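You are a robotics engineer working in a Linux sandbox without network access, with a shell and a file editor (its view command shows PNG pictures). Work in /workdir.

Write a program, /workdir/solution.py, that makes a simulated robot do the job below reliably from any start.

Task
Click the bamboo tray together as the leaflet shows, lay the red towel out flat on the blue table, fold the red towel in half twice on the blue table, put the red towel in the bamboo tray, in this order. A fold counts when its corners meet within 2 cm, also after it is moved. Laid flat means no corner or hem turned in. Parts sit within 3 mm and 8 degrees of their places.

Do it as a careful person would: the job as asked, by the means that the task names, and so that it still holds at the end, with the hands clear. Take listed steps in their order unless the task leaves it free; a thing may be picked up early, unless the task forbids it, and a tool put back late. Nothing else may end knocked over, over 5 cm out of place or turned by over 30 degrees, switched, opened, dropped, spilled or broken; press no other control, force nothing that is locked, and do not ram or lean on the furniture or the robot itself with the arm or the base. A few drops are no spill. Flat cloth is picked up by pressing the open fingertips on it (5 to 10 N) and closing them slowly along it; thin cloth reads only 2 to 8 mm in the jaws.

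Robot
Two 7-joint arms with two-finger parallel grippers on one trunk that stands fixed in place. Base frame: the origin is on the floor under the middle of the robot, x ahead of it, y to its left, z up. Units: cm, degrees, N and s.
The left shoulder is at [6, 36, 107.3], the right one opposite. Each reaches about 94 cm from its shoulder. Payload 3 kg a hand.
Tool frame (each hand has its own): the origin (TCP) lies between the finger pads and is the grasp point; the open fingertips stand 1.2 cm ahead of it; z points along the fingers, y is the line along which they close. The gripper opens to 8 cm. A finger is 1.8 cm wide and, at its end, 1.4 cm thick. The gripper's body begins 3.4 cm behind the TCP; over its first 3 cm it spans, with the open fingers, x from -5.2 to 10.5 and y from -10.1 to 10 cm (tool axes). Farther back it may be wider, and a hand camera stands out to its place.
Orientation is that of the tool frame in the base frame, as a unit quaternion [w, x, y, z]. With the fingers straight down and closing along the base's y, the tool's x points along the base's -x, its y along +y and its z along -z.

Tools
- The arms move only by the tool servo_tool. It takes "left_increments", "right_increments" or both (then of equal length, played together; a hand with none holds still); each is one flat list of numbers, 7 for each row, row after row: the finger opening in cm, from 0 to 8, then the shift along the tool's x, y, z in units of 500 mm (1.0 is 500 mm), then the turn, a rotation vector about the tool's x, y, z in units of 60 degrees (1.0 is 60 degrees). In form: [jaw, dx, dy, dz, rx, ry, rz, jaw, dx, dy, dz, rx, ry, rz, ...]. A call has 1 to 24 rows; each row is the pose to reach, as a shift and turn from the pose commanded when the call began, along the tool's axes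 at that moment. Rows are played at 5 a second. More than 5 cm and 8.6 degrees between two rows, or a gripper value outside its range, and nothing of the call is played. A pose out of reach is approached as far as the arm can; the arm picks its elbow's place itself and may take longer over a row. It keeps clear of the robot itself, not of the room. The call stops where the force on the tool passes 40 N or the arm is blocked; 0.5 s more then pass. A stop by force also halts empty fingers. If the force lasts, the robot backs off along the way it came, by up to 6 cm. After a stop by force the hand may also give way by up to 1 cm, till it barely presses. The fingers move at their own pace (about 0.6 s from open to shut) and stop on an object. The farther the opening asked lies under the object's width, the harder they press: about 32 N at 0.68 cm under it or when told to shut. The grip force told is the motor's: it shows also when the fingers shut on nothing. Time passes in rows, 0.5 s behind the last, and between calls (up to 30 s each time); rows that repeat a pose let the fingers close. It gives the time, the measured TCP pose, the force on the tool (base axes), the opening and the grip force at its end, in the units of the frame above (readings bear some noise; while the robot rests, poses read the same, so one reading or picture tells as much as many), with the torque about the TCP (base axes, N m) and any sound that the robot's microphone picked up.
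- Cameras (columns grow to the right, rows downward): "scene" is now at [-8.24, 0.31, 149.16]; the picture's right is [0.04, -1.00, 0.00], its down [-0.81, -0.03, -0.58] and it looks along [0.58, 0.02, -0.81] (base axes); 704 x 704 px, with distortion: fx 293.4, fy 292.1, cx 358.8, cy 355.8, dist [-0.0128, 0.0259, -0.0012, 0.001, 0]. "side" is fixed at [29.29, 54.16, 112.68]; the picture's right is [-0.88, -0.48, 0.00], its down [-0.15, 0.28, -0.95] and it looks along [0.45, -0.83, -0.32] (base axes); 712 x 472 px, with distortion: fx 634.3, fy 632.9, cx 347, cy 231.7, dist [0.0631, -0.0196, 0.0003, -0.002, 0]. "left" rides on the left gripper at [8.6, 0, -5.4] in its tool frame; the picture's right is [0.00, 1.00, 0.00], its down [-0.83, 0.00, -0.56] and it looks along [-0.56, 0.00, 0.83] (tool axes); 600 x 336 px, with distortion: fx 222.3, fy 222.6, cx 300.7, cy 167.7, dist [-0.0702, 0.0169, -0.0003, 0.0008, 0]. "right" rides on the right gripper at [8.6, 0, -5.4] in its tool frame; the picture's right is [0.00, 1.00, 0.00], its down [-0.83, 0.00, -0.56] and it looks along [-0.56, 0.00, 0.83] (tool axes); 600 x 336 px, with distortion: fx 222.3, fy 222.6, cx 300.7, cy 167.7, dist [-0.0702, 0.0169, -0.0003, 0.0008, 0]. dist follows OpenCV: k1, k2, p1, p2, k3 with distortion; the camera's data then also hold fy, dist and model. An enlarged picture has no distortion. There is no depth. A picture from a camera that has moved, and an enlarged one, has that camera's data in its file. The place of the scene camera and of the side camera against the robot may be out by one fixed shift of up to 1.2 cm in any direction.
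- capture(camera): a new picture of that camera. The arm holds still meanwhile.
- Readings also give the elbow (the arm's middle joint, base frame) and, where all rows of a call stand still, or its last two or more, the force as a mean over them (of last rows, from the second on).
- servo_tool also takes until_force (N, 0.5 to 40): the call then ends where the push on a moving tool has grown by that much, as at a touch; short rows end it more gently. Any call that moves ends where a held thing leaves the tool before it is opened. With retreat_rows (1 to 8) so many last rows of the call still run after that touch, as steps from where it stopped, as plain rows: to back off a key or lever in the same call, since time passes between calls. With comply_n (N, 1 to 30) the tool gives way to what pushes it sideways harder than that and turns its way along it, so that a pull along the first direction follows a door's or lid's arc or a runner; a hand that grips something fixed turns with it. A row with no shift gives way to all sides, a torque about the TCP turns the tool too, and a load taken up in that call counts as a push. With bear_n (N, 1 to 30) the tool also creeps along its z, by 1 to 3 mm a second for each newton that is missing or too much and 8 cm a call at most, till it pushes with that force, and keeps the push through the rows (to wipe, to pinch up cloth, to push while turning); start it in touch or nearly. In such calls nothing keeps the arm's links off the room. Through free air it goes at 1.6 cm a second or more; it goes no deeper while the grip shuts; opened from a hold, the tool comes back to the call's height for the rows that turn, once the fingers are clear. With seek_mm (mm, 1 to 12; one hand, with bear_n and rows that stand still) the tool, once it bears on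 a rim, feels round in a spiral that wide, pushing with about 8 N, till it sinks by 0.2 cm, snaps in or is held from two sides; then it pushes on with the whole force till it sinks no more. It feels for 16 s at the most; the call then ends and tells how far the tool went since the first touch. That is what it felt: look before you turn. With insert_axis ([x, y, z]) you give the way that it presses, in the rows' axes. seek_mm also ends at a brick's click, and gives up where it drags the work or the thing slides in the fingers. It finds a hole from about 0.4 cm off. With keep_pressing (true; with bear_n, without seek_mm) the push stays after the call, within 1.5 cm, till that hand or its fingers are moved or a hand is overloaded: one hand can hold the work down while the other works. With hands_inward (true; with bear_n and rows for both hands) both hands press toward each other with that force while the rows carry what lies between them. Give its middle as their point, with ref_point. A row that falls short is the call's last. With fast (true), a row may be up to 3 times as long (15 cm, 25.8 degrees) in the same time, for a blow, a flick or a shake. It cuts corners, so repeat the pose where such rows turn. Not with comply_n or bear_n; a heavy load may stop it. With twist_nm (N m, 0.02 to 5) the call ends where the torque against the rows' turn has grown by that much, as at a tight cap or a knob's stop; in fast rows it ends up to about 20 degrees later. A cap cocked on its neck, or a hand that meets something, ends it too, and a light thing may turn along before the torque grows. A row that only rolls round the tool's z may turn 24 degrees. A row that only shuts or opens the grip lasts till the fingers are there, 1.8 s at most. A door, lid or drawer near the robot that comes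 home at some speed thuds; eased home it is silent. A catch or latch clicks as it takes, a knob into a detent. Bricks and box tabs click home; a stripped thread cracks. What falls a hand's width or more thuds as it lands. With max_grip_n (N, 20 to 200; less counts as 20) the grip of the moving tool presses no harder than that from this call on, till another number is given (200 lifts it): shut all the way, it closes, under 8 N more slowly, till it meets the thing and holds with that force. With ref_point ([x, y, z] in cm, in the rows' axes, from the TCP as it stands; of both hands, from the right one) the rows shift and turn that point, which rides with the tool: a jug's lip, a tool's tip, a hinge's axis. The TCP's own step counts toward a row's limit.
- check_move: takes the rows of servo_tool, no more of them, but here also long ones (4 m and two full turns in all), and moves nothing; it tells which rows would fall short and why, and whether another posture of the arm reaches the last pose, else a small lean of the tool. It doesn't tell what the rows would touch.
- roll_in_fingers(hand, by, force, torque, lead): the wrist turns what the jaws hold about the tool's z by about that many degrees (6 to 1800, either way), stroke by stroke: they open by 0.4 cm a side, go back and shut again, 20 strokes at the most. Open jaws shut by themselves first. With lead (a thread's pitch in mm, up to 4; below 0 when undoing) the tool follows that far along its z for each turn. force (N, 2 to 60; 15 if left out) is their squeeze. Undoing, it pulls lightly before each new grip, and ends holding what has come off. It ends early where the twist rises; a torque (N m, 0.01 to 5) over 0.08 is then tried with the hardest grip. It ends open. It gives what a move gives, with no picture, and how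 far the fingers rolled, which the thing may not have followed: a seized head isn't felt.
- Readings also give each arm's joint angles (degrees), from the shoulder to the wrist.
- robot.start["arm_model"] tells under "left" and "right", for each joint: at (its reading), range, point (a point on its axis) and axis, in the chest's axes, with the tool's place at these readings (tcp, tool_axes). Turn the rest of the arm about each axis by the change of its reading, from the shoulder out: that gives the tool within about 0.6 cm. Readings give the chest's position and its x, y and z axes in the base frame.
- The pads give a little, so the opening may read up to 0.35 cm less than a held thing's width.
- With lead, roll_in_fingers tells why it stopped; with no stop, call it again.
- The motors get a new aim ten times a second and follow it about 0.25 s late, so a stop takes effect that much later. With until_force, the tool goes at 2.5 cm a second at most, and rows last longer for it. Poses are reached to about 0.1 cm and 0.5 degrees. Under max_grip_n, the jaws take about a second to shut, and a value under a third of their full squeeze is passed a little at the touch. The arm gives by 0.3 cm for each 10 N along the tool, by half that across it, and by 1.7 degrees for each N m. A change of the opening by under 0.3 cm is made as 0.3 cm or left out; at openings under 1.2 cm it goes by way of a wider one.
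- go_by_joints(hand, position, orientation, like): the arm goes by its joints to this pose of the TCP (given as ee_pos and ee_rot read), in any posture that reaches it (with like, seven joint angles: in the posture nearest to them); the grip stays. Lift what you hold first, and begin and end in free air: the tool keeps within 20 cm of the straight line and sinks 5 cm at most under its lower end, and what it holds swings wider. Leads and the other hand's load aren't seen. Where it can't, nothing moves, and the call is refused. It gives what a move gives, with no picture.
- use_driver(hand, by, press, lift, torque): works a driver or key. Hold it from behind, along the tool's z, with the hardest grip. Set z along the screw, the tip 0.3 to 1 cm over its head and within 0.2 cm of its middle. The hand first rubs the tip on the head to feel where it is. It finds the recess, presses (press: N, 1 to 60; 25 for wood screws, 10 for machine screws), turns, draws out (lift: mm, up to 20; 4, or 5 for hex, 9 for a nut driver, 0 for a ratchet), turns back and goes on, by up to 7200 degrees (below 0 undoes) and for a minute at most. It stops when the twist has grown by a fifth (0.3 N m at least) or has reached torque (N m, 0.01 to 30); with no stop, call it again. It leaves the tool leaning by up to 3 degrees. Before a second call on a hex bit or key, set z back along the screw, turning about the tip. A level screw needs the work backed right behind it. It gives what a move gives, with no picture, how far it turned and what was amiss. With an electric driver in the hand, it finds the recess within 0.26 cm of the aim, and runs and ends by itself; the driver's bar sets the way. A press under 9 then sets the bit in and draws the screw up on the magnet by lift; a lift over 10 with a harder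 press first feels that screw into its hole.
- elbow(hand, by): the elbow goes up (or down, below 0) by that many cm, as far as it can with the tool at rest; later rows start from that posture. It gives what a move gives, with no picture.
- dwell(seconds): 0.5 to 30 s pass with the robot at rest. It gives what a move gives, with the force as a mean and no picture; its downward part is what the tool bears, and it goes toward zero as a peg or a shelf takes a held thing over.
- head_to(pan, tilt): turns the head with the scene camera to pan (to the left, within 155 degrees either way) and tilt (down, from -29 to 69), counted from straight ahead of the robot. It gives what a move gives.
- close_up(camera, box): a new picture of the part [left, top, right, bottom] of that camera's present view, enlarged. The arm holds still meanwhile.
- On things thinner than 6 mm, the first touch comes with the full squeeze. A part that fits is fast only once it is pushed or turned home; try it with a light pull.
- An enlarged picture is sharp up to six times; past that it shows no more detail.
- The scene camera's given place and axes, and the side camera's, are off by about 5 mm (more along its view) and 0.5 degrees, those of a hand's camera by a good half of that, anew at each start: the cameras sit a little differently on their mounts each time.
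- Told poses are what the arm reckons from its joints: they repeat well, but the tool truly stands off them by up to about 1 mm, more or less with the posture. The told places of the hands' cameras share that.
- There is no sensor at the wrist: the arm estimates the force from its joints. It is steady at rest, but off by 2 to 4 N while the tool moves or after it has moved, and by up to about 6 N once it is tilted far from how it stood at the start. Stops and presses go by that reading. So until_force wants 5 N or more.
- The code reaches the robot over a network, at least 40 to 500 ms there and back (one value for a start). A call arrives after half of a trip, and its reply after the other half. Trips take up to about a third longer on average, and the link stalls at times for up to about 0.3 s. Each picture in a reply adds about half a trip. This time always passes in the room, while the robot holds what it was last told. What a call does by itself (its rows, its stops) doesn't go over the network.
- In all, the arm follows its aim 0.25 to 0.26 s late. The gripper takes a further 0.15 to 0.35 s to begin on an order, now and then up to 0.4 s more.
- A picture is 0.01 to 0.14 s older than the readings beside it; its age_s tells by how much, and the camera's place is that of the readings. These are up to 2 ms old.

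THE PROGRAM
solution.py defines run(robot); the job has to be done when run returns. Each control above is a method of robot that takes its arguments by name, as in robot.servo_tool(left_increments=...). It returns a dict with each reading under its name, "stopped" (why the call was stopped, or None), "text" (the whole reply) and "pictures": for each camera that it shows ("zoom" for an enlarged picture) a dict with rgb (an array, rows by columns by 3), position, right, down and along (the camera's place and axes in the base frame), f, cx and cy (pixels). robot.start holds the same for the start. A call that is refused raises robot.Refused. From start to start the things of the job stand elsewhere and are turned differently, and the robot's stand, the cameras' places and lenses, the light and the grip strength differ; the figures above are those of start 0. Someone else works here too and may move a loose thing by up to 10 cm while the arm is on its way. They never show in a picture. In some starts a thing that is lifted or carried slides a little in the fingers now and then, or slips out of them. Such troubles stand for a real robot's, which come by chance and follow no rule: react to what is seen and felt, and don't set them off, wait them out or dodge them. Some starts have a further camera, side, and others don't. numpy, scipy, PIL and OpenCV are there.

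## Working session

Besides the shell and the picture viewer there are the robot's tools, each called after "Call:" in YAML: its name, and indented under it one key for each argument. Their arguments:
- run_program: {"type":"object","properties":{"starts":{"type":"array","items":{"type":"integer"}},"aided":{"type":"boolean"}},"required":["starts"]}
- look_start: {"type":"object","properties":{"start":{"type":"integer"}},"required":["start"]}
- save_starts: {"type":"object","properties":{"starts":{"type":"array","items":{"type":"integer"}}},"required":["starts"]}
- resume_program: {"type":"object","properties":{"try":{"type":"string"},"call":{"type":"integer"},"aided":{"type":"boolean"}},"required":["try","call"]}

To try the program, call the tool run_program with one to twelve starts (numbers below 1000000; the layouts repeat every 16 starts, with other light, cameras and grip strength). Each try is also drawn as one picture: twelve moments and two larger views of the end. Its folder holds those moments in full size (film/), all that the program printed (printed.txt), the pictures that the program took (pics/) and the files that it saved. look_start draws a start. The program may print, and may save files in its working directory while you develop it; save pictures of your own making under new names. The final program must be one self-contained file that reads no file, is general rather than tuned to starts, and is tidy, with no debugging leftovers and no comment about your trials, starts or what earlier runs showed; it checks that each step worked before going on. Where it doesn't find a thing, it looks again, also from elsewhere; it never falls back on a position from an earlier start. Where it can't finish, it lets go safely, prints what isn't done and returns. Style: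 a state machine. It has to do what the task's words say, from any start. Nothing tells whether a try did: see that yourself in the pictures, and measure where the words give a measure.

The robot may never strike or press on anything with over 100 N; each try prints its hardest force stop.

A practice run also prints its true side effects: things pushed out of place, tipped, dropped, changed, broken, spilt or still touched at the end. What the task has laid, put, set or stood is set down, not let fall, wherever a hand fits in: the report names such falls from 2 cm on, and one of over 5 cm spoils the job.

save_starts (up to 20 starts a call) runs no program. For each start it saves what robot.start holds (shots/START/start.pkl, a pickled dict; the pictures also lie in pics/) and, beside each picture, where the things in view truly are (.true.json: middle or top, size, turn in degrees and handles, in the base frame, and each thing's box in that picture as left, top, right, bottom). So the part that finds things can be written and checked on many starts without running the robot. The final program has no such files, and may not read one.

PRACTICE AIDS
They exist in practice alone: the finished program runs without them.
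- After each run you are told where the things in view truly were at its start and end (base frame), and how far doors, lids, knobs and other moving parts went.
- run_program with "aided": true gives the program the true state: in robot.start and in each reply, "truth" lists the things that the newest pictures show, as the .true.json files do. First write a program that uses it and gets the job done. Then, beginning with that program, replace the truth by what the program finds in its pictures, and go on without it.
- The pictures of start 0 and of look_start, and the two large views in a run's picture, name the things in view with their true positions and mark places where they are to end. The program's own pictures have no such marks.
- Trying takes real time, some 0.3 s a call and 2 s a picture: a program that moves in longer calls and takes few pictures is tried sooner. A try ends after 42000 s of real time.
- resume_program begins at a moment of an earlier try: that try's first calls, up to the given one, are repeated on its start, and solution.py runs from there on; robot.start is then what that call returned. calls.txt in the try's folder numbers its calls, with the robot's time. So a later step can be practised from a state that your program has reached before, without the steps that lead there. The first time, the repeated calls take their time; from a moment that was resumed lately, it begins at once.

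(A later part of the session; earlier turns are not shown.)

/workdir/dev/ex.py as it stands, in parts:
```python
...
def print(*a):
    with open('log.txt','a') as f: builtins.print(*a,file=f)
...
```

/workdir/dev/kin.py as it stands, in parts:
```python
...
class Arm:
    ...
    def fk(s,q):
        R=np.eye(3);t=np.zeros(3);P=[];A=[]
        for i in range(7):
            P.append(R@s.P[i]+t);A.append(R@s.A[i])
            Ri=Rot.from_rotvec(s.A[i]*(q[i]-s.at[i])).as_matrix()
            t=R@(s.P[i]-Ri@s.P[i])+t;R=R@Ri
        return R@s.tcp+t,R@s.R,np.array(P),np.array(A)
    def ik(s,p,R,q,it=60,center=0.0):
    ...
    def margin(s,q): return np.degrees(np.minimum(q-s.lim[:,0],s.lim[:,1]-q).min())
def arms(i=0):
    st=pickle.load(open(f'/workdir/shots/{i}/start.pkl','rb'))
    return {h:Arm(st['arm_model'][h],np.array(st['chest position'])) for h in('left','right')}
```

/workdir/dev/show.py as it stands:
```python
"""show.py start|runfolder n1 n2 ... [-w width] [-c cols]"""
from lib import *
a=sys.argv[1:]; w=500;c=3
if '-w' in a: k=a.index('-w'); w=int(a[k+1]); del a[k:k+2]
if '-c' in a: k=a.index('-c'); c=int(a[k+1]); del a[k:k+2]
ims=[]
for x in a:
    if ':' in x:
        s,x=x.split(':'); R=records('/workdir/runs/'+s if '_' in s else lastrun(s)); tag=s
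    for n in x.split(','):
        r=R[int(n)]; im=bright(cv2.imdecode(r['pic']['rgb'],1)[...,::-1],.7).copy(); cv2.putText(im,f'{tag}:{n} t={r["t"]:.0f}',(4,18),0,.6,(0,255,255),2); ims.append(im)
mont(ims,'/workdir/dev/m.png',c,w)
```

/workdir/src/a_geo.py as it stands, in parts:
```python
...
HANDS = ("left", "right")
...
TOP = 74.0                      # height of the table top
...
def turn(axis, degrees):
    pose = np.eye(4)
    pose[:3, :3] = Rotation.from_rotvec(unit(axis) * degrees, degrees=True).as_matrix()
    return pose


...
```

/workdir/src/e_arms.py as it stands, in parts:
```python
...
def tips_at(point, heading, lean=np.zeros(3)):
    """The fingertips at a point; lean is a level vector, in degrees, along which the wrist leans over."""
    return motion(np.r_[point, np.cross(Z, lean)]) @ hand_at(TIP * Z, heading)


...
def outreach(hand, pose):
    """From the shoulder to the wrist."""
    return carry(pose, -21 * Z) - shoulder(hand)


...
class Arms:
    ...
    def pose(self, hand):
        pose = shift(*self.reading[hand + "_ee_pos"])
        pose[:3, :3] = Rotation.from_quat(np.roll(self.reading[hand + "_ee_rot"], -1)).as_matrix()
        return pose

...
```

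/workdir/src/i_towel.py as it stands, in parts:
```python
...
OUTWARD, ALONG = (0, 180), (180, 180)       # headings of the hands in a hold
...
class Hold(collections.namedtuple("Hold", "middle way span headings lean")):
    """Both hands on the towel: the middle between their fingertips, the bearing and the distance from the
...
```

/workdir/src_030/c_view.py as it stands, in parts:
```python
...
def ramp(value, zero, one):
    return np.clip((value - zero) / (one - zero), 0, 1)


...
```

```bash
cd /workdir/runs; for d in 027_start{260,262,265,266,267,269,271} 030_start{276,278,279,282,283,285,287} 032_start{292,294,297,303}; do echo $d $(grep -m1 -A1 "stretched" $d/log.txt | sed 's/np.float64//g; s/array//g' | cut -c8-230 | tr -d '\n' | tr -s ' '); done; cd ../dev; cat kin.py | head -50; python3 show.py 032_start294:38,39,40 032_start292:36,37 032_start303:39 -w 420 -c 3
```

```text
027_start260 stretched 32.43 0.20 0.70 peek 37 [([ 55.11, 19.19, 123.95]), ([ 52.81, -13.16, 124.03])] [54.7, 14.0, 107.5, 51.8, -13.4, 118.9, 53.6, -8.5, 89.1, 52.5, 23.7, 97.0] 126.40 0.10
027_start262 stretched 30.72 0.34 0.26 peek 45 [([ 60.07, 18.3 , 123.95]), ([ 57.75, -12.33, 123.85])] [57.6, 18.9, 122.1, 56.0, -9.5, 116.6, 58.7, -6.8, 88.4, 63.9, 24.6, 97.8] 127.90 0.13
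027_start265 stretched 31.04 0.36 0.43 peek 44 [([ 60.16, 18.52, 123.86]), ([ 57.74, -12.42, 123.94])] [57.9, 18.3, 120.9, 57.7, -13.3, 118.8, 59.3, -9.0, 90.2, 63.5, 23.0, 97.6] 127.80 0.11
027_start266 stretched 30.19 0.42 0.37 peek 48 [([ 60.26, 18.08, 123.89]), ([ 57.87, -12.02, 123.81])] [59.6, 20.0, 122.7, 57.8, -12.3, 118.5, 58.8, -6.8, 88.8, 63.3, 25.6, 97.9] 127.50 0.12
027_start267 stretched 32.22 0.40 0.46 peek 37 [([ 60.05, 19.04, 123.89]), ([ 58.05, -13.11, 123.97])] [58.1, 19.0, 120.5, 59.1, -12.5, 118.8, 58.1, -8.0, 89.7, 61.6, 24.2, 97.1] 127.20 0.11
027_start269 stretched 31.43 0.38 0.57 peek 39 [([ 59.99, 18.77, 123.87]), ([ 58.03, -12.6 , 123.94])] [59.4, 18.3, 120.2, 57.4, -12.9, 118.5, 59.1, -7.1, 89.3, 61.4, 25.4, 97.6] 127.30 0.11
027_start271 stretched 31.39 0.55 0.22 peek 39 [([ 60.28, 18.62, 123.91]), ([ 58.03, -12.7 , 123.87])] [59.0, 20.3, 122.7, 57.0, -11.3, 115.6, 59.2, -7.3, 89.0, 59.1, 25.1, 97.3] 128.00 0.10
030_start276 stretched 29.07 0.51 0.30 peek 37 [([ 55.23, 17.48, 123.87]), ([ 52.86, -11.49, 123.83])] [54.3, 19.2, 122.5, 52.2, -13.0, 118.0, 53.8, -7.3, 88.2, 59.7, 24.4, 97.7] 127.50 0.11
030_start278 stretched 36.47 0.00 0.36 peek 51 [([ 60.26, 21.22, 124. ]), ([ 58. , -15.17, 123.93])] [51.5, -12.5, 94.5, 56.3, -16.6, 119.0, 53.4, -27.4, 94.1, 54.6, -18.4, 78.0] 127.10 0.12
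030_start279 stretched 29.14 0.39 0.34 peek 37 [([ 55.12, 17.55, 123.94]), ([ 53.36, -11.55, 123.78])] [54.0, 19.0, 122.5, 50.7, -11.9, 119.2, 55.1, -7.0, 88.7, 59.4, 24.7, 98.1] 127.60 0.12
030_start282 stretched 36.46 0.00 0.35 peek 51 [([ 60.48, 21.2 , 123.99]), ([ 57.84, -15.17, 124.01])] [62.0, -7.9, 94.9, 57.2, -16.7, 117.1, 58.8, -17.6, 88.5, 62.3, -7.7, 78.0] 126.20 0.11
030_start283 stretched 30.10 0.41 0.68 peek 37 [([ 59.89, 18. , 123.88]), ([ 57.95, -12.04, 123.85])] [58.8, 19.5, 122.5, 57.1, -13.0, 118.3, 59.1, -7.2, 88.9, 63.8, 24.5, 97.7] 127.70 0.11
030_start285 stretched 36.24 0.19 0.24 peek 43 [([ 62.71, 20.69, 123.97]), ([ 55.4 , -14.81, 123.99])] [57.5, 7.9, 87.7, 51.7, -19.4, 96.8, 56.7, -7.3, 109.7, 62.9, 24.4, 119.5] 125.50 0.11
030_start287
032_start292 stretched 30.95 0.30 0.34 peek 37 [([ 55.17, 18.42, 123.95]), ([ 53.04, -12.46, 123.94])] [49.6, -9.0, 95.4, 52.1, -14.4, 118.2, 47.9, -23.8, 93.8, 53.3, -24.6, 79.9] 126.20 0.13
032_start294 stretched 31.33 0.65 0.32 peek 39 [([ 59.89, 18.67, 124.02]), ([ 57.76, -12.58, 123.94])] [59.7, 20.8, 125.0, 58.2, -11.4, 118.0, 59.4, -8.2, 89.5, 57.8, 20.9, 95.6] 127.60 0.10
032_start297 stretched 30.33 0.33 0.27 peek 44 [([ 59.92, 18.19, 124.06]), ([ 57.87, -12.07, 123.96])] [59.0, 18.9, 121.3, 55.9, -14.6, 117.3, 58.9, -6.5, 88.5, 64.6, 24.3, 97.9] 127.50 0.13
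032_start303 stretched 29.26 0.38 0.33 peek 39 [([ 60.2 , 17.58, 124.05]), ([ 58.04, -11.6 , 123.92])] [59.5, 19.2, 122.1, 56.2, -11.8, 118.7, 59.2, -7.1, 88.4, 65.6, 23.2, 97.9] 127.90 0.11
import numpy as np,pickle
from scipy.spatial.transform import Rotation as Rot
class Arm:
    def __init__(s,m,chest):
        s.at=np.radians(m['at']); s.lim=np.radians(m['range']); s.P=np.array(m['point'])+chest; s.A=np.array(m['axis']); s.A/=np.linalg.norm(s.A,axis=1)[:,None]
        s.tcp=np.array(m['tcp'])+chest; s.R=np.array(m['tool_axes']).T
    def fk(s,q):
        R=np.eye(3);t=np.zeros(3);P=[];A=[]
        for i in range(7):
            P.append(R@s.P[i]+t);A.append(R@s.A[i])
            Ri=Rot.from_rotvec(s.A[i]*(q[i]-s.at[i])).as_matrix()
            t=R@(s.P[i]-Ri@s.P[i])+t;R=R@Ri
        return R@s.tcp+t,R@s.R,np.array(P),np.array(A)
    def ik(s,p,R,q,it=60,center=0.0):
        q=q.copy()
        for k in range(it):
            pc,Rc,P,A=s.fk(q)
            e=np.r_[(p-pc)/30,Rot.from_matrix(R@Rc.T).as_rotvec()]
            if np.abs(e).max()<1e-3 and (center==0 or k>it//2): return q,True
            J=np.vstack([np.cross(A,pc-P).T/30,A.T])
            Ji=J.T@np.linalg.inv(J@J.T+1e-3*np.eye(6))
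            dq=Ji@e
            if center:
                u=(q-s.lim.mean(1))/(np.ptp(s.lim,axis=1)/2); dq+=(np.eye(7)-Ji@J)@(-center*u**5)
            dq*=min(1,0.4/np.abs(dq).max())
            q=np.clip(q+dq,s.lim[:,0],s.lim[:,1])
        return q,np.abs(e).max()<3e-3
    def margin(s,q): return np.degrees(np.minimum(q-s.lim[:,0],s.lim[:,1]-q).min())
def arms(i=0):
    st=pickle.load(open(f'/workdir/shots/{i}/start.pkl','rb'))
    return {h:Arm(st['arm_model'][h],np.array(st['chest position'])) for h in('left','right')}
```

View /workdir/dev/m.png

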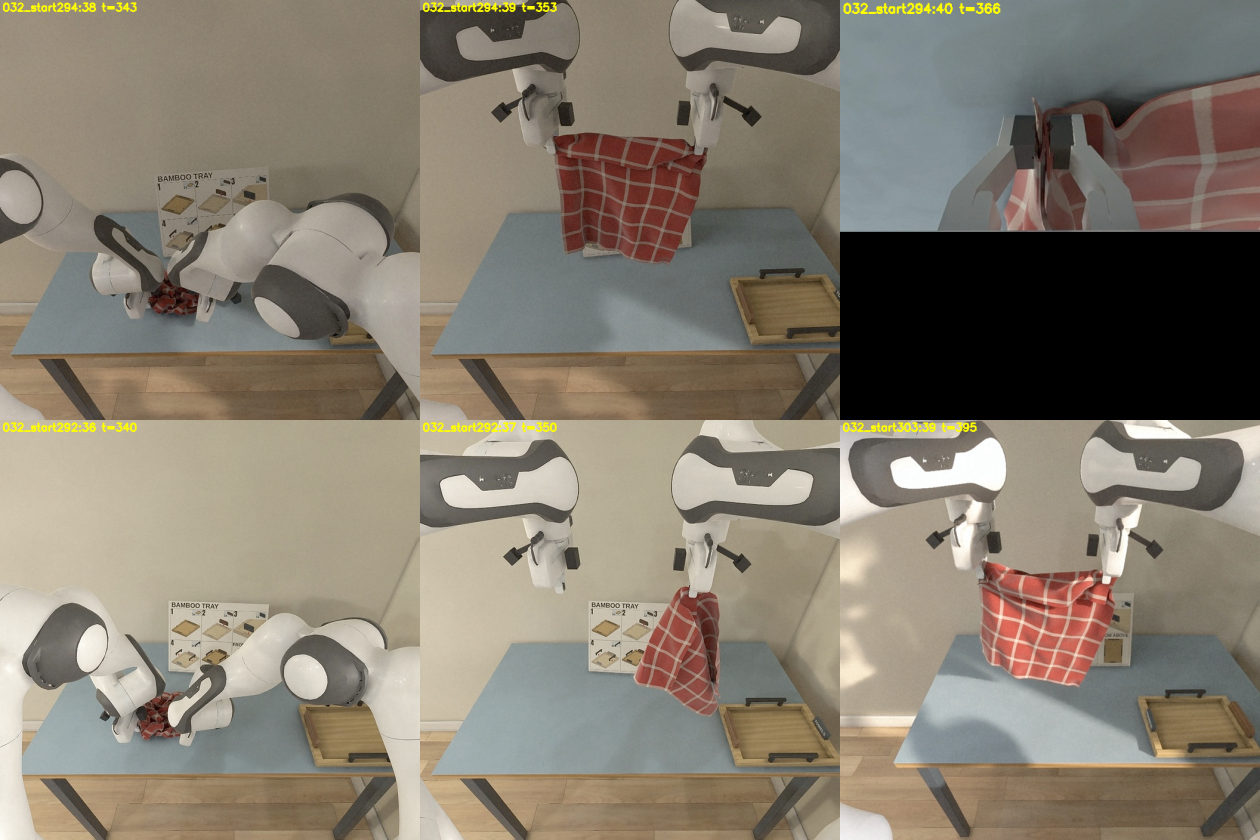

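```bash
cd /workdir/dev; cat > k5.py <<'E'
from kin import *
import subprocess,glob
exec(''.join(l for f in sorted(glob.glob('/workdir/src/[a-z]_*.py')) for l in open(f) if '#DEV' not in l))
A=arms(); np.set_printoptions(precision=0,suppress=True,linewidth=200)
print(np.degrees(A['left'].lim).T)
rng=np.random.default_rng(0)
def best(hand,P,seeds):
    a=A[hand]; out=[]
    for s in seeds:
        q,ok=a.ik(P[:3,3],P[:3,:3],np.radians(s),80,0.05)
        if ok: out.append((a.margin(q),np.degrees(q),a.fk(q)[2][3]))
    return max(out,key=lambda o:o[0]) if out else None
print('j6/j4 planar, left hand at y=36')
for x in (36,40,44,48,54):
    row=[]
    for lean in (-10,0,10,20):
        P=tips_at((x,36,74.3),180,-lean*X); a=A['left']; a2=a.lim.copy(); a.lim=a.lim*1.0; a.lim[5,0]=-1; q,ok=a.ik(P[:3,3],P[:3,:3],np.radians([0,20,0,150,0,10,0]),80); a.lim=a2
        row.append('%d: j4 %.0f j6 %.0f d %.0f'%(lean,np.degrees(q[3]),np.degrees(q[5]),np.linalg.norm(outreach('left',P))))
    print(x,row)
L=[25,0,12,160,-120,30,63]; R=[8,20,40,140,-103,45,46]
for front in (30.3,35.3,40.3,45.3):
  lean=37+8*ramp(front,30.5,35)
  for c,span in ((0.73*front-23,20.4),(0,30.8),(0,45.3)):
    h=Hold(np.array([front-2.5,c,TOP-3])+turn(Y,-lean)[:3,0]*3.25,90,span,OUTWARD,-lean*X)
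    s=''
    for hand,seed in zip(HANDS,(L,R)):
        o=best(hand,h.pose(hand),[seed,np.array(L)*[-1,1,-1,1,-1,1,-1] if hand=='right' else np.array(R)*[-1,1,-1,1,-1,1,-1]]+[np.array(seed)+rng.normal(0,25,7) for _ in range(3)])
        s+=' | %s d %.0f '%(hand,np.linalg.norm(outreach(hand,h.pose(hand))))+('none' if o is None else 'm %.0f %s elbow %s'%o)
    print(front,round(c),span,s)
E
python3 k5.py; grep -h -B8 clamped ../runs/032_start{290,296,289}/log.txt | grep joints | cut -c1-200 | head -12
```

```text
[[-164.  -99. -164.    6. -164.  -33. -209.]
 [ 164.   99.  164.  174.  164.  179.  119.]]
j6/j4 planar, left hand at y=36
36 ['-10: j4 164 j6 11 d 36', '0: j4 169 j6 -6 d 32', '10: j4 173 j6 -25 d 28', '20: j4 174 j6 -46 d 25']
40 ['-10: j4 157 j6 15 d 39', '0: j4 163 j6 -1 d 36', '10: j4 167 j6 -19 d 32', '20: j4 169 j6 -38 d 29']
44 ['-10: j4 150 j6 19 d 43', '0: j4 156 j6 3 d 40', '10: j4 161 j6 -14 d 36', '20: j4 164 j6 -32 d 33']
48 ['-10: j4 143 j6 23 d 47', '0: j4 149 j6 8 d 43', '10: j4 154 j6 -9 d 40', '20: j4 158 j6 -27 d 36']
54 ['-10: j4 131 j6 29 d 53', '0: j4 138 j6 14 d 49', '10: j4 144 j6 -2 d 46', '20: j4 148 j6 -19 d 42']
30.3 -1 20.4  | left d 33 m 23 [  80.   25.  -23.  151. -120.   26.   90.] elbow [ 13.  16. 133.] | right d 32 m 18 [  21.   25.   29.  156. -123.   45.   77.] elbow [ 23. -25. 133.]
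30.3 0 30.8  | left d 29 m 15 [  52.   21.   -3.  159. -131.   36.   90.] elbow [ 18.  21. 134.] | right d 29 m 13 [   7.   25.   35.  161. -131.   48.   77.] elbow [ 25. -29. 133.]
30.3 0 45.3  | left d 24 m 8 [  44.   19.   -5.  166. -146.   40.   96.] elbow [ 19.  24. 135.] | right d 24 m 7 [  15.   19.   18.  167. -145.   45.   87.] elbow [ 23. -29. 135.]
35.3 3 20.4  | left d 32 m 20 [  53.   24.   -4.  154. -129.   42.   88.] elbow [ 19.  20. 133.] | right d 36 m 24 [  13.   32.   37.  150. -124.   57.   72.] elbow [ 27. -26. 131.]
35.3 0 30.8  | left d 31 m 17 [  38.   23.    7.  157. -134.   47.   87.] elbow [ 21.  23. 133.] | right d 31 m 16 [  19.   24.   23.  158. -134.   52.   82.] elbow [ 24. -26. 133.]
35.3 0 45.3  | left d 26 m 10 [  26.   21.    7.  164. -147.   50.   91.] elbow [ 22.  27. 134.] | right d 26 m 9 [  -3.   24.   30.  165. -149.   56.   81.] elbow [ 26. -33. 133.]
40.3 6 20.4  | left d 32 m 23 [  52.   25.  -13.  151. -141.   38.   92.] elbow [ 20.  21. 133.] | right d 41 m 33 [  13.   36.   35.  141. -122.   54.   65.] elbow [ 28. -26. 129.]
40.3 0 30.8  | left d 33 m 23 [  66.   27.  -23.  149. -139.   34.   96.] elbow [ 18.  18. 132.] | right d 33 m 21 [   9.   27.   25.  153. -138.   50.   76.] elbow [ 26. -29. 132.]
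40.3 0 45.3  | left d 29 m 13 [  14.   23.   12.  158. -151.   47.   84.] elbow [ 25.  30. 133.] | right d 29 m 12 [  -8.   26.   29.  159. -152.   52.   76.] elbow [ 27. -35. 133.]
45.3 10 20.4  | left d 34 m 15 [   2.   27.   21.  150. -149.   45.   75.] elbow [ 27.  32. 132.] | right d 47 m 43 [  14.   40.   33.  131. -121.   52.   58.] elbow [ 30. -26. 127.]
45.3 0 30.8  | left d 36 m 23 [  18.   28.   13.  145. -141.   42.   76.] elbow [ 26.  27. 132.] | right d 36 m 23 [   3.   30.   26.  146. -141.   46.   71.] elbow [ 28. -31. 131.]
45.3 0 45.3  | left d 33 m 11 [ -23.   32.   37.  152. -153.   50.   65.] elbow [ 29.  40. 131.] | right d 33 m 11 [ -16.   30.   33.  152. -153.   48.   69.] elbow [ 28. -38. 131.]
 350.7      ! joints [] [] [('left', [37.81, 17.46, 87.18], [29, -6, 4, 164, -126, 28, 64]), ('right', [37.84, -2.86, 87.15], [69, 6, -18, 148, -98, 33, 53])]
 353.5      ! joints [] [] [('left', [37.81, 17.45, 87.18], [29, -6, 4, 164, -126, 28, 64]), ('right', [37.8, -2.85, 87.13], [8, 8, 43, 149, -101, 39, 52])]
 431.7      ! joints [] [] [('left', [37.81, 18.05, 87.14], [30, -7, 2, 164, -127, 28, 65]), ('right', [37.81, -2.38, 87.22], [68, 7, -16, 148, -98, 32, 53])]
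 434.4      ! joints [] [] [('left', [37.81, 18.04, 87.13], [30, -7, 2, 164, -127, 28, 65]), ('right', [37.82, -2.28, 87.11], [9, 9, 43, 148, -100, 40, 51])]
 358.4      ! joints [] [] [('left', [35.08, 50.08, 107.83], [-9, -43, -16, 155, -11, 68, -16]), ('right', [34.96, -50.02, 107.93], [-26, -42, 0, 156, 0, 67, -26])]
 364.8      ! joints [] [] [('left', [32.73, 13.46, 87.09], [27, -9, 20, 167, -112, 30, 63]), ('right', [32.79, -6.69, 87.1], [-31, -48, 90, 164, -55, -9, 35])]
 367.2      ! joints [] [] [('left', [32.71, 13.44, 87.1], [27, -9, 20, 167, -112, 30, 63]), ('right', [32.77, -6.64, 87.13], [20, -2, 35, 158, -100, 35, 57])]
 441.6      ! joints [] [] [('left', [32.76, 13.89, 87.13], [31, -9, 14, 167, -111, 31, 62]), ('right', [32.74, -6.3, 87.15], [95, -2, -40, 158, -99, 37, 56])]
 444.4      ! joints [] [] [('left', [32.76, 13.88, 87.12], [31, -9, 14, 167, -111, 31, 62]), ('right', [32.71, -6.29, 87.14], [38, -1, 17, 158, -99, 36, 57])]
 333.9      ! joints [] [] [('left', [28.32, 9.18, 86.9], [51, -8, 3, 166, -92, 29, 50]), ('right', [28.31, -10.71, 86.89], [-17, -34, 106, 174, 50, -5, -49])]
 338.0      ! joints [] [] [('left', [28.28, 9.17, 86.92], [51, -8, 4, 166, -92, 29, 50]), ('right', [28.23, -10.68, 86.9], [29, -11, 24, 168, -92, 25, 51])]
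```

```bash
cd /workdir && cp -r src src_032 && wc -l src/* && sed -n 1,330p src/i_towel.py
```

```text
    99 src/a_geo.py
   108 src/b_shapes.py
   214 src/c_view.py
   147 src/d_find.py
   218 src/e_arms.py
    39 src/f_eyes.py
   141 src/g_place.py
   387 src/h_assembly.py
   596 src/i_towel.py
    61 src/z_job.py
  2010 total


# ---------------------------------------------------------------- the towel

LENGTH, WIDTH = 49.9, 35.4      # of the towel
LOW = TOP + 0.7                 # fingertips just above flat cloth
LAYER = 0.13                    # thickness of the cloth
GIVE = 0.03                     # how far an arm gives for each newton
PINCH = 4.5                     # opening of the fingers for a pinch
MARGIN = 2.6                    # a fold leaves the towel about this far from the table's edge
OVERHANG = 1.9                  # so much cloth beyond the table's edge lets a finger get under it
BESIDE = 2.3                    # how far from the ends of that cloth the hands take it
TAKEN = 2.5                     # and how much of it they then hold
SKEW = 0.9                      # the weave makes a fold run askew by so many degrees
OUTWARD, ALONG = (0, 180), (180, 180)       # headings of the hands in a hold
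ANY_WAY = [(90, 90), ALONG, OUTWARD, (0, 0)]
NEAR, RIGHT, FAR, LEFT = range(4)       # the sides of the towel's outline


class Hold(collections.namedtuple("Hold", "middle way span headings lean")):
    """Both hands on the towel: the middle between their fingertips, the bearing and the distance from the
    right hand to the left, their cameras' headings counted from that bearing, and how their wrists lean."""

    def point(self, hand):
        return self.middle + SIDE[hand] * self.span / 2 * toward(self.way)

    def pose(self, hand):
        k = HANDS.index(hand)
        return tips_at(self.point(hand), self.way + self.headings[k], np.broadcast_to(self.lean, (2, 3))[k])

    def poses(self):
        return {hand: self.pose(hand) for hand in HANDS}

    def strain(self):
        return sum(strain(hand, self.pose(hand)) for hand in HANDS)

    def crowding(self):
        """Zero while each wrist, seen from above, keeps well away from the other arm."""
        total = 0
        for hand, other in (HANDS, HANDS[::-1]):
            arm = outreach(other, self.pose(other))[:2]
            wrist = (outreach(hand, self.pose(hand)) + shoulder(hand) - shoulder(other))[:2]
            total += max(0, 1 - np.linalg.norm(wrist - arm * np.clip(wrist @ arm / (arm @ arm), 0, 1)) / 30) ** 2
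        return total

    def at(self, x=None, y=None, z=None, **changes):
        middle = [old if new is None else new for old, new in zip(self.middle, (x, y, z))]
        return self._replace(middle=np.array(middle), **changes)

    def __repr__(s): return "Hold(%s way %.0f span %.1f %s lean %s)" % (s.middle, s.way, s.span, s.headings, np.broadcast_to(s.lean, (2, 3))[:, :2].ravel().round())  #DEV
    def towards(self, other, count=4):
        """Holds that lead evenly to another one."""
        return [Hold(*(np.add(a, np.subtract(b, a) * k / count) for a, b in zip(self, other)))
                for k in range(1, count + 1)]


def easiest(hold):
    """A hold on the table whose hands lean about their closing lines, no more than the arms ask for."""
    sides = np.array([toward(hold.way + heading) for heading in hold.headings])
    return min((hold.at(z=LOW + np.abs(leans).max() / 65, lean=sides * np.c_[list(leans)])
                for leans in itertools.product((0, 10, -10, 20, -20), repeat=2)),
               key=lambda option: option.strain() + 2 * option.crowding() + np.linalg.norm(option.lean) / 100)


def airborne(hold):
    """A hold in the air whose hands lean as the reach asks for; the nearer one ducks out from under the other arm."""
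    leans = np.array([reaching(hand, hold.point(hand)) for hand in HANDS])
    behind = toward(hold.way)[0]
    near = int(behind > 0)
    aside = SIDE[HANDS[near]] * (21 + 29 * ramp(hold.middle[2] - TOP, 8, 25))
    leans[near] += abs(behind) * (leans[1 - near] * X + aside * Y - leans[near])
    return hold.at(lean=leans)


def laying(high, end, way, size):
    """Holds that bring a hanging towel to where its hem is to lie, and holds that lay it down along a way from there.

    They overshoot and come back, so that the strip beyond the fingers meets the table pointing ahead.
    """
    over = end.at(*(end.middle + 1.5 * way + 2.2 * Z))
    start = over.at(*(over.middle + (size - 3.5) * Z - (size + 1.6) * way))
    touch = start.at(*(start.middle + 5.5 * way - 4.5 * Z))
    return list(map(airborne, high.towards(start, 6))), [*map(airborne, [touch, *touch.towards(over)[:-1]]), over, end]


class Laundry(Workplace):
    """The states that lay the towel flat, fold it and put it in the tray."""

    towel = None                # its outline at the last look
    folds = 0
    depths = None               # of the folded towel's sides, measured while all of it lay on the table
    tugs = 0                    # how often it was smoothed since it was laid down
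    areas = ()                  # that it has covered since smoothing last made it larger
    trailing = None             # the side of its outline that trailed when it was laid down
    face = 1                    # 1 while the face that was up at first is up, -1 for the other, 0 if not known
    in_vain = ()                # holds that were tried since the last one that worked
    tries = 0                   # how often its middle line was pinched
    laid_in = False             # whether it was let go in the tray

    @property
    def middle(self):
        """Where, along the table, both hands reach the towel best."""
        return 0.73 * self.front - 21

    def see_towel(self, height=TOP):
        self.arms.park(jaw=PINCH)
        view = self.eyes.scene((self.front - 8, self.front + 58), (self.middle - 48, self.middle + 58))
        self.towel = Outline(view, self, height)
        log("  towel", view.n, self.towel.area / LENGTH / WIDTH, self.towel.sides, self.towel.flaws, self.towel.dent)  #DEV
        log("   seen", self.towel.corners[:, :2].ravel(), "true", *true_towel(view))  #DEV
        return self.towel

    def holds_cloth(self, hand):
        return self.arms.jaw[hand] == 0 and self.arms.width(hand) >= 0.1

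    def as_held(self, hold):
        """A hold with the places that the fingertips have now."""
        left, right = (tips(self.arms.pose(hand)) for hand in HANDS)
        return hold.at(*(left + right) / 2, way=wrap(bearing(left - right), hold.way), span=np.linalg.norm(left - right))

    def lead(self, *holds, step=3.0, enough=all, **options):
        """Carry the towel through holds; cloth that gives in the fingers is no slip while enough hands hold it."""
        arms = self.arms
        for _ in range(3):
            with contextlib.suppress(Slip):
                arms.follow({hand: [hold.pose(hand) for hold in holds] for hand in HANDS}, step, **options)
                break
            log("  gave", [arms.width(h) for h in HANDS])  #DEV
            now = self.as_held(holds[0]).middle
            holds = holds[np.argmin([np.linalg.norm(hold.middle - now) for hold in holds]):]
            if not enough(map(self.holds_cloth, HANDS)):
                break
        if arms.jaw["left"] == 0 and not enough(map(self.holds_cloth, HANDS)):
            raise Trouble("the towel has slipped out of the fingers")
        if "until_force" not in options and any(np.any(apart(arms.pose(hand), holds[-1].pose(hand)) > [2.5, 8])
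                                                for hand in HANDS):
            raise Trouble("the hands do not get through with the towel")

    def bear_on(self, plan, force):
        """Set the fingertips down on the cloth and play rows (opening, pose) on it, with the arms sprung by a force."""
        arms, under = self.arms, LAYER * (2 ** self.folds - 1)
        plan = {hand: [(opening, raised(touching(pose, opening), under)) for opening, pose in rows]
                for hand, rows in plan.items()}
        arms.follow({hand: [rows[0][1]] for hand, rows in plan.items()}, step=1.5, until_force=25)
        heights = {hand: arms.pose(hand)[2, 3] - rows[0][1][2, 3] for hand, rows in plan.items()}
        log("    down", [(round(heights[h], 2), arms.force(h)[2]) for h in plan], arms.reading["stopped"] or "")  #DEV
        if max(heights.values()) > 1.3:
            raise Trouble("the fingers do not get down to the towel")
        sprung = not arms.reading["stopped"]        # then the rows count from the aim, which lies under the fingertips
        arms.play({hand: [(opening, raised(pose, heights[hand] * (1 + sprung) - GIVE * force)) for opening, pose in rows]
                   for hand, rows in plan.items()})
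        log("    bore", [(tips(arms.pose(h)), arms.force(h)[2], arms.width(h)) for h in plan])  #DEV

    def pinch(self, hold):
        """Press open fingertips on the cloth and shut them; a hand that gets too little tries again farther in."""
        arms, goals, centre = self.arms, hold.poses(), self.towel.cloth.mean(0)
        if np.linalg.norm(outreach("left", goals["left"])[:2]) > 50:
            arms.reach_out("left")
        arms.travel({hand: raised(goal, 7) for hand, goal in goals.items()}, jaw=PINCH)
        for least in (0.18, 0.18, 0.1):
            arms.follow({hand: [raised(goal, 2.5)] for hand, goal in goals.items()}, step=2.5, jaw=PINCH)
            with contextlib.suppress(Slip):
                self.bear_on({hand: [(opening, goal) for opening in [PINCH] * 2 + [PINCH / 2] + [0] * 4]
                              for hand, goal in goals.items()}, 12)
            with contextlib.suppress(Slip):
                arms.rise(goals, 0.9, rest=3)
            log("  pinch", [(h, tips(arms.pose(h)), arms.width(h), np.round(arms.reading[h + "_joint angles"][:3]).astype(int).tolist()) for h in goals])  #DEV
            goals = {hand: shift(*1.7 * toward(bearing(centre - tips(goal)))) @ goal
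                     for hand, goal in goals.items() if not least <= arms.width(hand) < 2}
            if not goals:
                return self.as_held(hold)
            arms.grip(goals, PINCH)
        raise Trouble("the towel does not come up in the fingers")

    def unpinch(self, way):
        """Open the fingers on the cloth so that the leading ones draw the ridge flat, and pull the slack after it."""
        rows = [(0, 0), (1.6, 0), (3.2, 0.8), (4.8, 1.6), (4.8, 2.4), (4.8, 3.2), (4.8, 4), (4.8, 4)]
        self.bear_on({hand: [(opening, shift(*ahead * way) @ self.arms.pose(hand)) for opening, ahead in rows]
                      for hand in HANDS}, 6)

    def slide(self, paths):
        """Press the fingertips on the cloth and slide it along paths with them."""
        self.arms.travel({hand: raised(path[0], 4) for hand, path in paths.items()}, jaw=1.3)
        self.bear_on({hand: [(1.3, pose) for pose in path[:1] * 2 + path + path[-1:]] for hand, path in paths.items()}, 10)
        self.arms.rise(paths, 8)

    def tug(self, hold, goal):
        """Slide the cloth with both hands from one hold to another."""
        steps = int(np.clip(max(apart(hold.pose(hand), goal.pose(hand)) @ [0.7, 0.15] for hand in HANDS) + 3, 4, 19))
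        self.slide({hand: [step.pose(hand) for step in [hold, *hold.towards(goal, steps)]] for hand in HANDS})

    def draw_towel_aside(self):
        """Draw the towel to the left by its left edge, to bare what lies under it."""
        cloth = self.see_towel().cloth
        strip = cloth[(np.abs(cloth[:, 0] - np.median(cloth[:, 0])) < 3) & on_table(self.table, cloth, 1)]
        x, y = strip[:, 0].mean(), strip[:, 1].max() - 3
        far = min(12, self.table[1, 3] + TABLE_SIZE[1] / 2 - 3 - y)
        if strip[:, 1].min() > self.table[1, 3] + 20 or far < 2:
            raise Trouble(f"the {self.kind} is not in sight")
        self.slide({"left": [tips_at((x, y + way, LOW), 180) for way in np.linspace(0, far, 12)]})
        self.bared += 1
        return self.find_parts

    def bring_tray(self, y):
        """Slide the tray near the table's front, lengthwise, unless it stands there; tells whether it did."""
        self.arms.park()
        self.follow_tray()
        goal = shift(max(self.front + 14.5, 50), y, TOP) @ turn(Z, wrap(90, bearing(self.tray[:3, 0]), 180))
        there = np.all(apart(self.tray, goal) < [2, 4])
        log("  tray", spot(self.tray), bearing(self.tray[:3, 0]), "goal", spot(goal), there)  #DEV
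        if not there:
            self.slide_tray(goal)
        return there

    def clear_table(self):
        """Move the tray to the right, out of the towel's way."""
        self.bring_tray(max(self.table[1, 3] - TABLE_SIZE[1] / 2 + 18, self.middle - 56))
        V.begin(self)  #DEV
        return self.judge_towel

    def worst_corner(self):
        return self.towel.flaws[self.bare(self.towel.corners, 1.5)].max(initial=0)

    def swing(self):
        """By how much the open towel has to turn to lie lengthwise along the table."""
        edges = np.roll(self.towel.corners, -1, 0) - self.towel.corners
        return wrap(90 - bearing(edges[self.towel.first] - edges[self.towel.first + 2]), 0, 180)

    def lies_open(self):
        """Whether all four corners show, with no more than wrinkles and ridges between them."""
        towel = self.towel
        sides = np.roll(towel.sides, towel.first) / ([LENGTH, WIDTH] * 2)
        return (np.all((sides > 0.79) & (sides < 1.08)) and self.worst_corner() < 10.5
                and towel.area > 0.84 * LENGTH * WIDTH and abs(self.swing()) < 50)

    def lies_folded(self):
        """Whether the outline is that of the folds made so far."""
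        size, sides = np.array([LENGTH / 2, WIDTH / self.folds]), self.towel.sides.reshape(2, 2).max(0)
        return np.all(np.abs(sides - size) < 3.3) and 0.8 < self.towel.area / size.prod() < 1.25

    def front_edge(self):
        """Both ends of the folded towel's front edge; once over the table's edge, they are reckoned from the back."""
        front, back = (np.array([self.towel.square_corner(k) for k in corners]) for corners in ((0, 1), (3, 2)))
        if self.depths is None:
            self.depths = back[:, 0] - front[:, 0]
        elif front[:, 0].min() < self.front + 0.5:
            front[:, 0] = back[:, 0] - self.depths
        return front

    def judge_towel(self):
        """Go on from how the towel lies."""
        self.see_towel()
        if self.folds and self.lies_folded():
            log("  front edge", *self.front_edge(), "depth", self.depths, "front", self.front)  #DEV
            if any(abs(self.front - OVERHANG - end[0]) > 0.7 for end in self.front_edge()):
                return self.draw_to_edge
            return self.fold_again if self.folds == 1 else self.stow
        self.folds = 0
        if not self.lies_open():
            return self.spread
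        if not self.bare(self.towel.rim, 0.6).all() or self.effort(self.crease_hold()) > 2.5:
            return self.drag
        if self.towel.area > max(self.areas, default=0) + 10:
            self.areas, self.in_vain = (), ()
        self.areas += (self.towel.area,)
        stuck = len(self.areas) > 2 or self.tugs > 6
        slack = max(slack for slack, _ in self.lines())
        log("  slack", np.array([slack for slack, _ in self.lines()]), self.tugs, len(self.areas))  #DEV
        if slack < (1.4 if stuck else 0.9 if self.tugs else 0.7) and self.towel.dent < 1.8 and self.worst_corner() < 6.5:
            return self.fold
        return self.spread if stuck else self.smooth

    def effort(self, hold):
        """Zero for a hold that the arms reach with ease and with room round the hands."""
        room = min(gap(hand_shape(PINCH), pose, self.obstacles()) for pose in hold.poses().values())
        cramped = max(0, 26 - hold.span) * abs(toward(hold.way)[0]) / 2 + 8 * max(0, 15.5 - hold.span)
        return 4 * hold.strain() + 4 * max(0, 1.5 - room) + cramped + (abs(hold.way - 90) / 105) ** 6

    def holds_at(self, points, choices):
        """The ways to share two points of the cloth between the hands, each with its cost."""
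        usable = self.towel.cloth[self.bare(self.towel.cloth, 3)]
        if not len(usable):
            raise Trouble("the towel does not lie on the table")
        near = [point if self.bare(point, 1.5) else usable[np.linalg.norm(usable - point, axis=1).argmin()]
                for point in points]
        for (left, right), headings in itertools.product((near, near[::-1]), choices):
            hold = easiest(Hold((left + right) / 2, wrap(bearing(left - right), 90), np.linalg.norm(left - right),
                                headings, 0 * X))
            turned = sum(abs(wrap(hold.way + heading - 180)) for heading in headings) / 360
            failed = sum(all(apart(hold.pose(hand), old.pose(hand))[0] < 5 for hand in HANDS) for old in self.in_vain)
            yield self.effort(hold) + turned + np.linalg.norm(np.subtract(near, points)) / 2 + 15 * failed, hold

    def cheapest(self, options):
        """Of options (cost, holds in turn, ...), the cheapest whose holds the arms can reach; None if none is."""
        for option in sorted(options, key=lambda item: item[0])[:8]:
            cost, holds = option[:2]
            paths = {hand: self.arms.route(hand, raised(holds[0].pose(hand), 7), TOP + 16) + [hold.pose(hand) for hold in holds]
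                     for hand in HANDS}
            log("   option", cost, holds[0])  #DEV
            if self.arms.can_follow(paths):
                self.in_vain += (holds[0],)
                return option

    def corner_points(self, side, along, across):
        """Points just inside both corners of a side."""
        a, b = self.towel.corners[[side, (side + 1) % 4]]
        edge = unit(b - a)
        return [a + along * edge + across * np.cross(Z, edge), b - along * edge + across * np.cross(Z, edge)]

    def lines(self):
        """Lines along and across the open towel: how much is lost in wrinkles, and two points near the ends."""
        towel = self.towel
        for k, size in enumerate((LENGTH, WIDTH)):
            a, b, c, d = np.roll(towel.corners, -towel.first - k, 0)
            for share in (2.5 / (LENGTH + WIDTH - size), 0.5, 1 - 2.5 / (LENGTH + WIDTH - size)):
                start, way = a + (d - a) * share, unit(b + (c - b) * share - a - (d - a) * share)
                along = (towel.cloth - start)[np.abs((towel.cloth - start) @ np.cross(Z, way)) < 0.6] @ way
                yield size - np.ptp(along), [start + (along.min() + 1.5) * way, start + (along.max() - 1.5) * way]

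    def smooth(self):
        """Pull the wrinkles out of the line that has most of them."""
        most = max(slack for slack, _ in self.lines())
        option = self.cheapest([(cost - 2 * slack, [hold, hold.at(span=hold.span + slack + 0.8)])
                                for slack, points in self.lines() if slack > max(0.4, most / 2)
                                for cost, hold in self.holds_at(points, [OUTWARD, ALONG, (0, 0)])])
        if option is None:
            return self.spread
        self.tugs += 1
        self.tug(*option[1])
        return self.judge_towel
```

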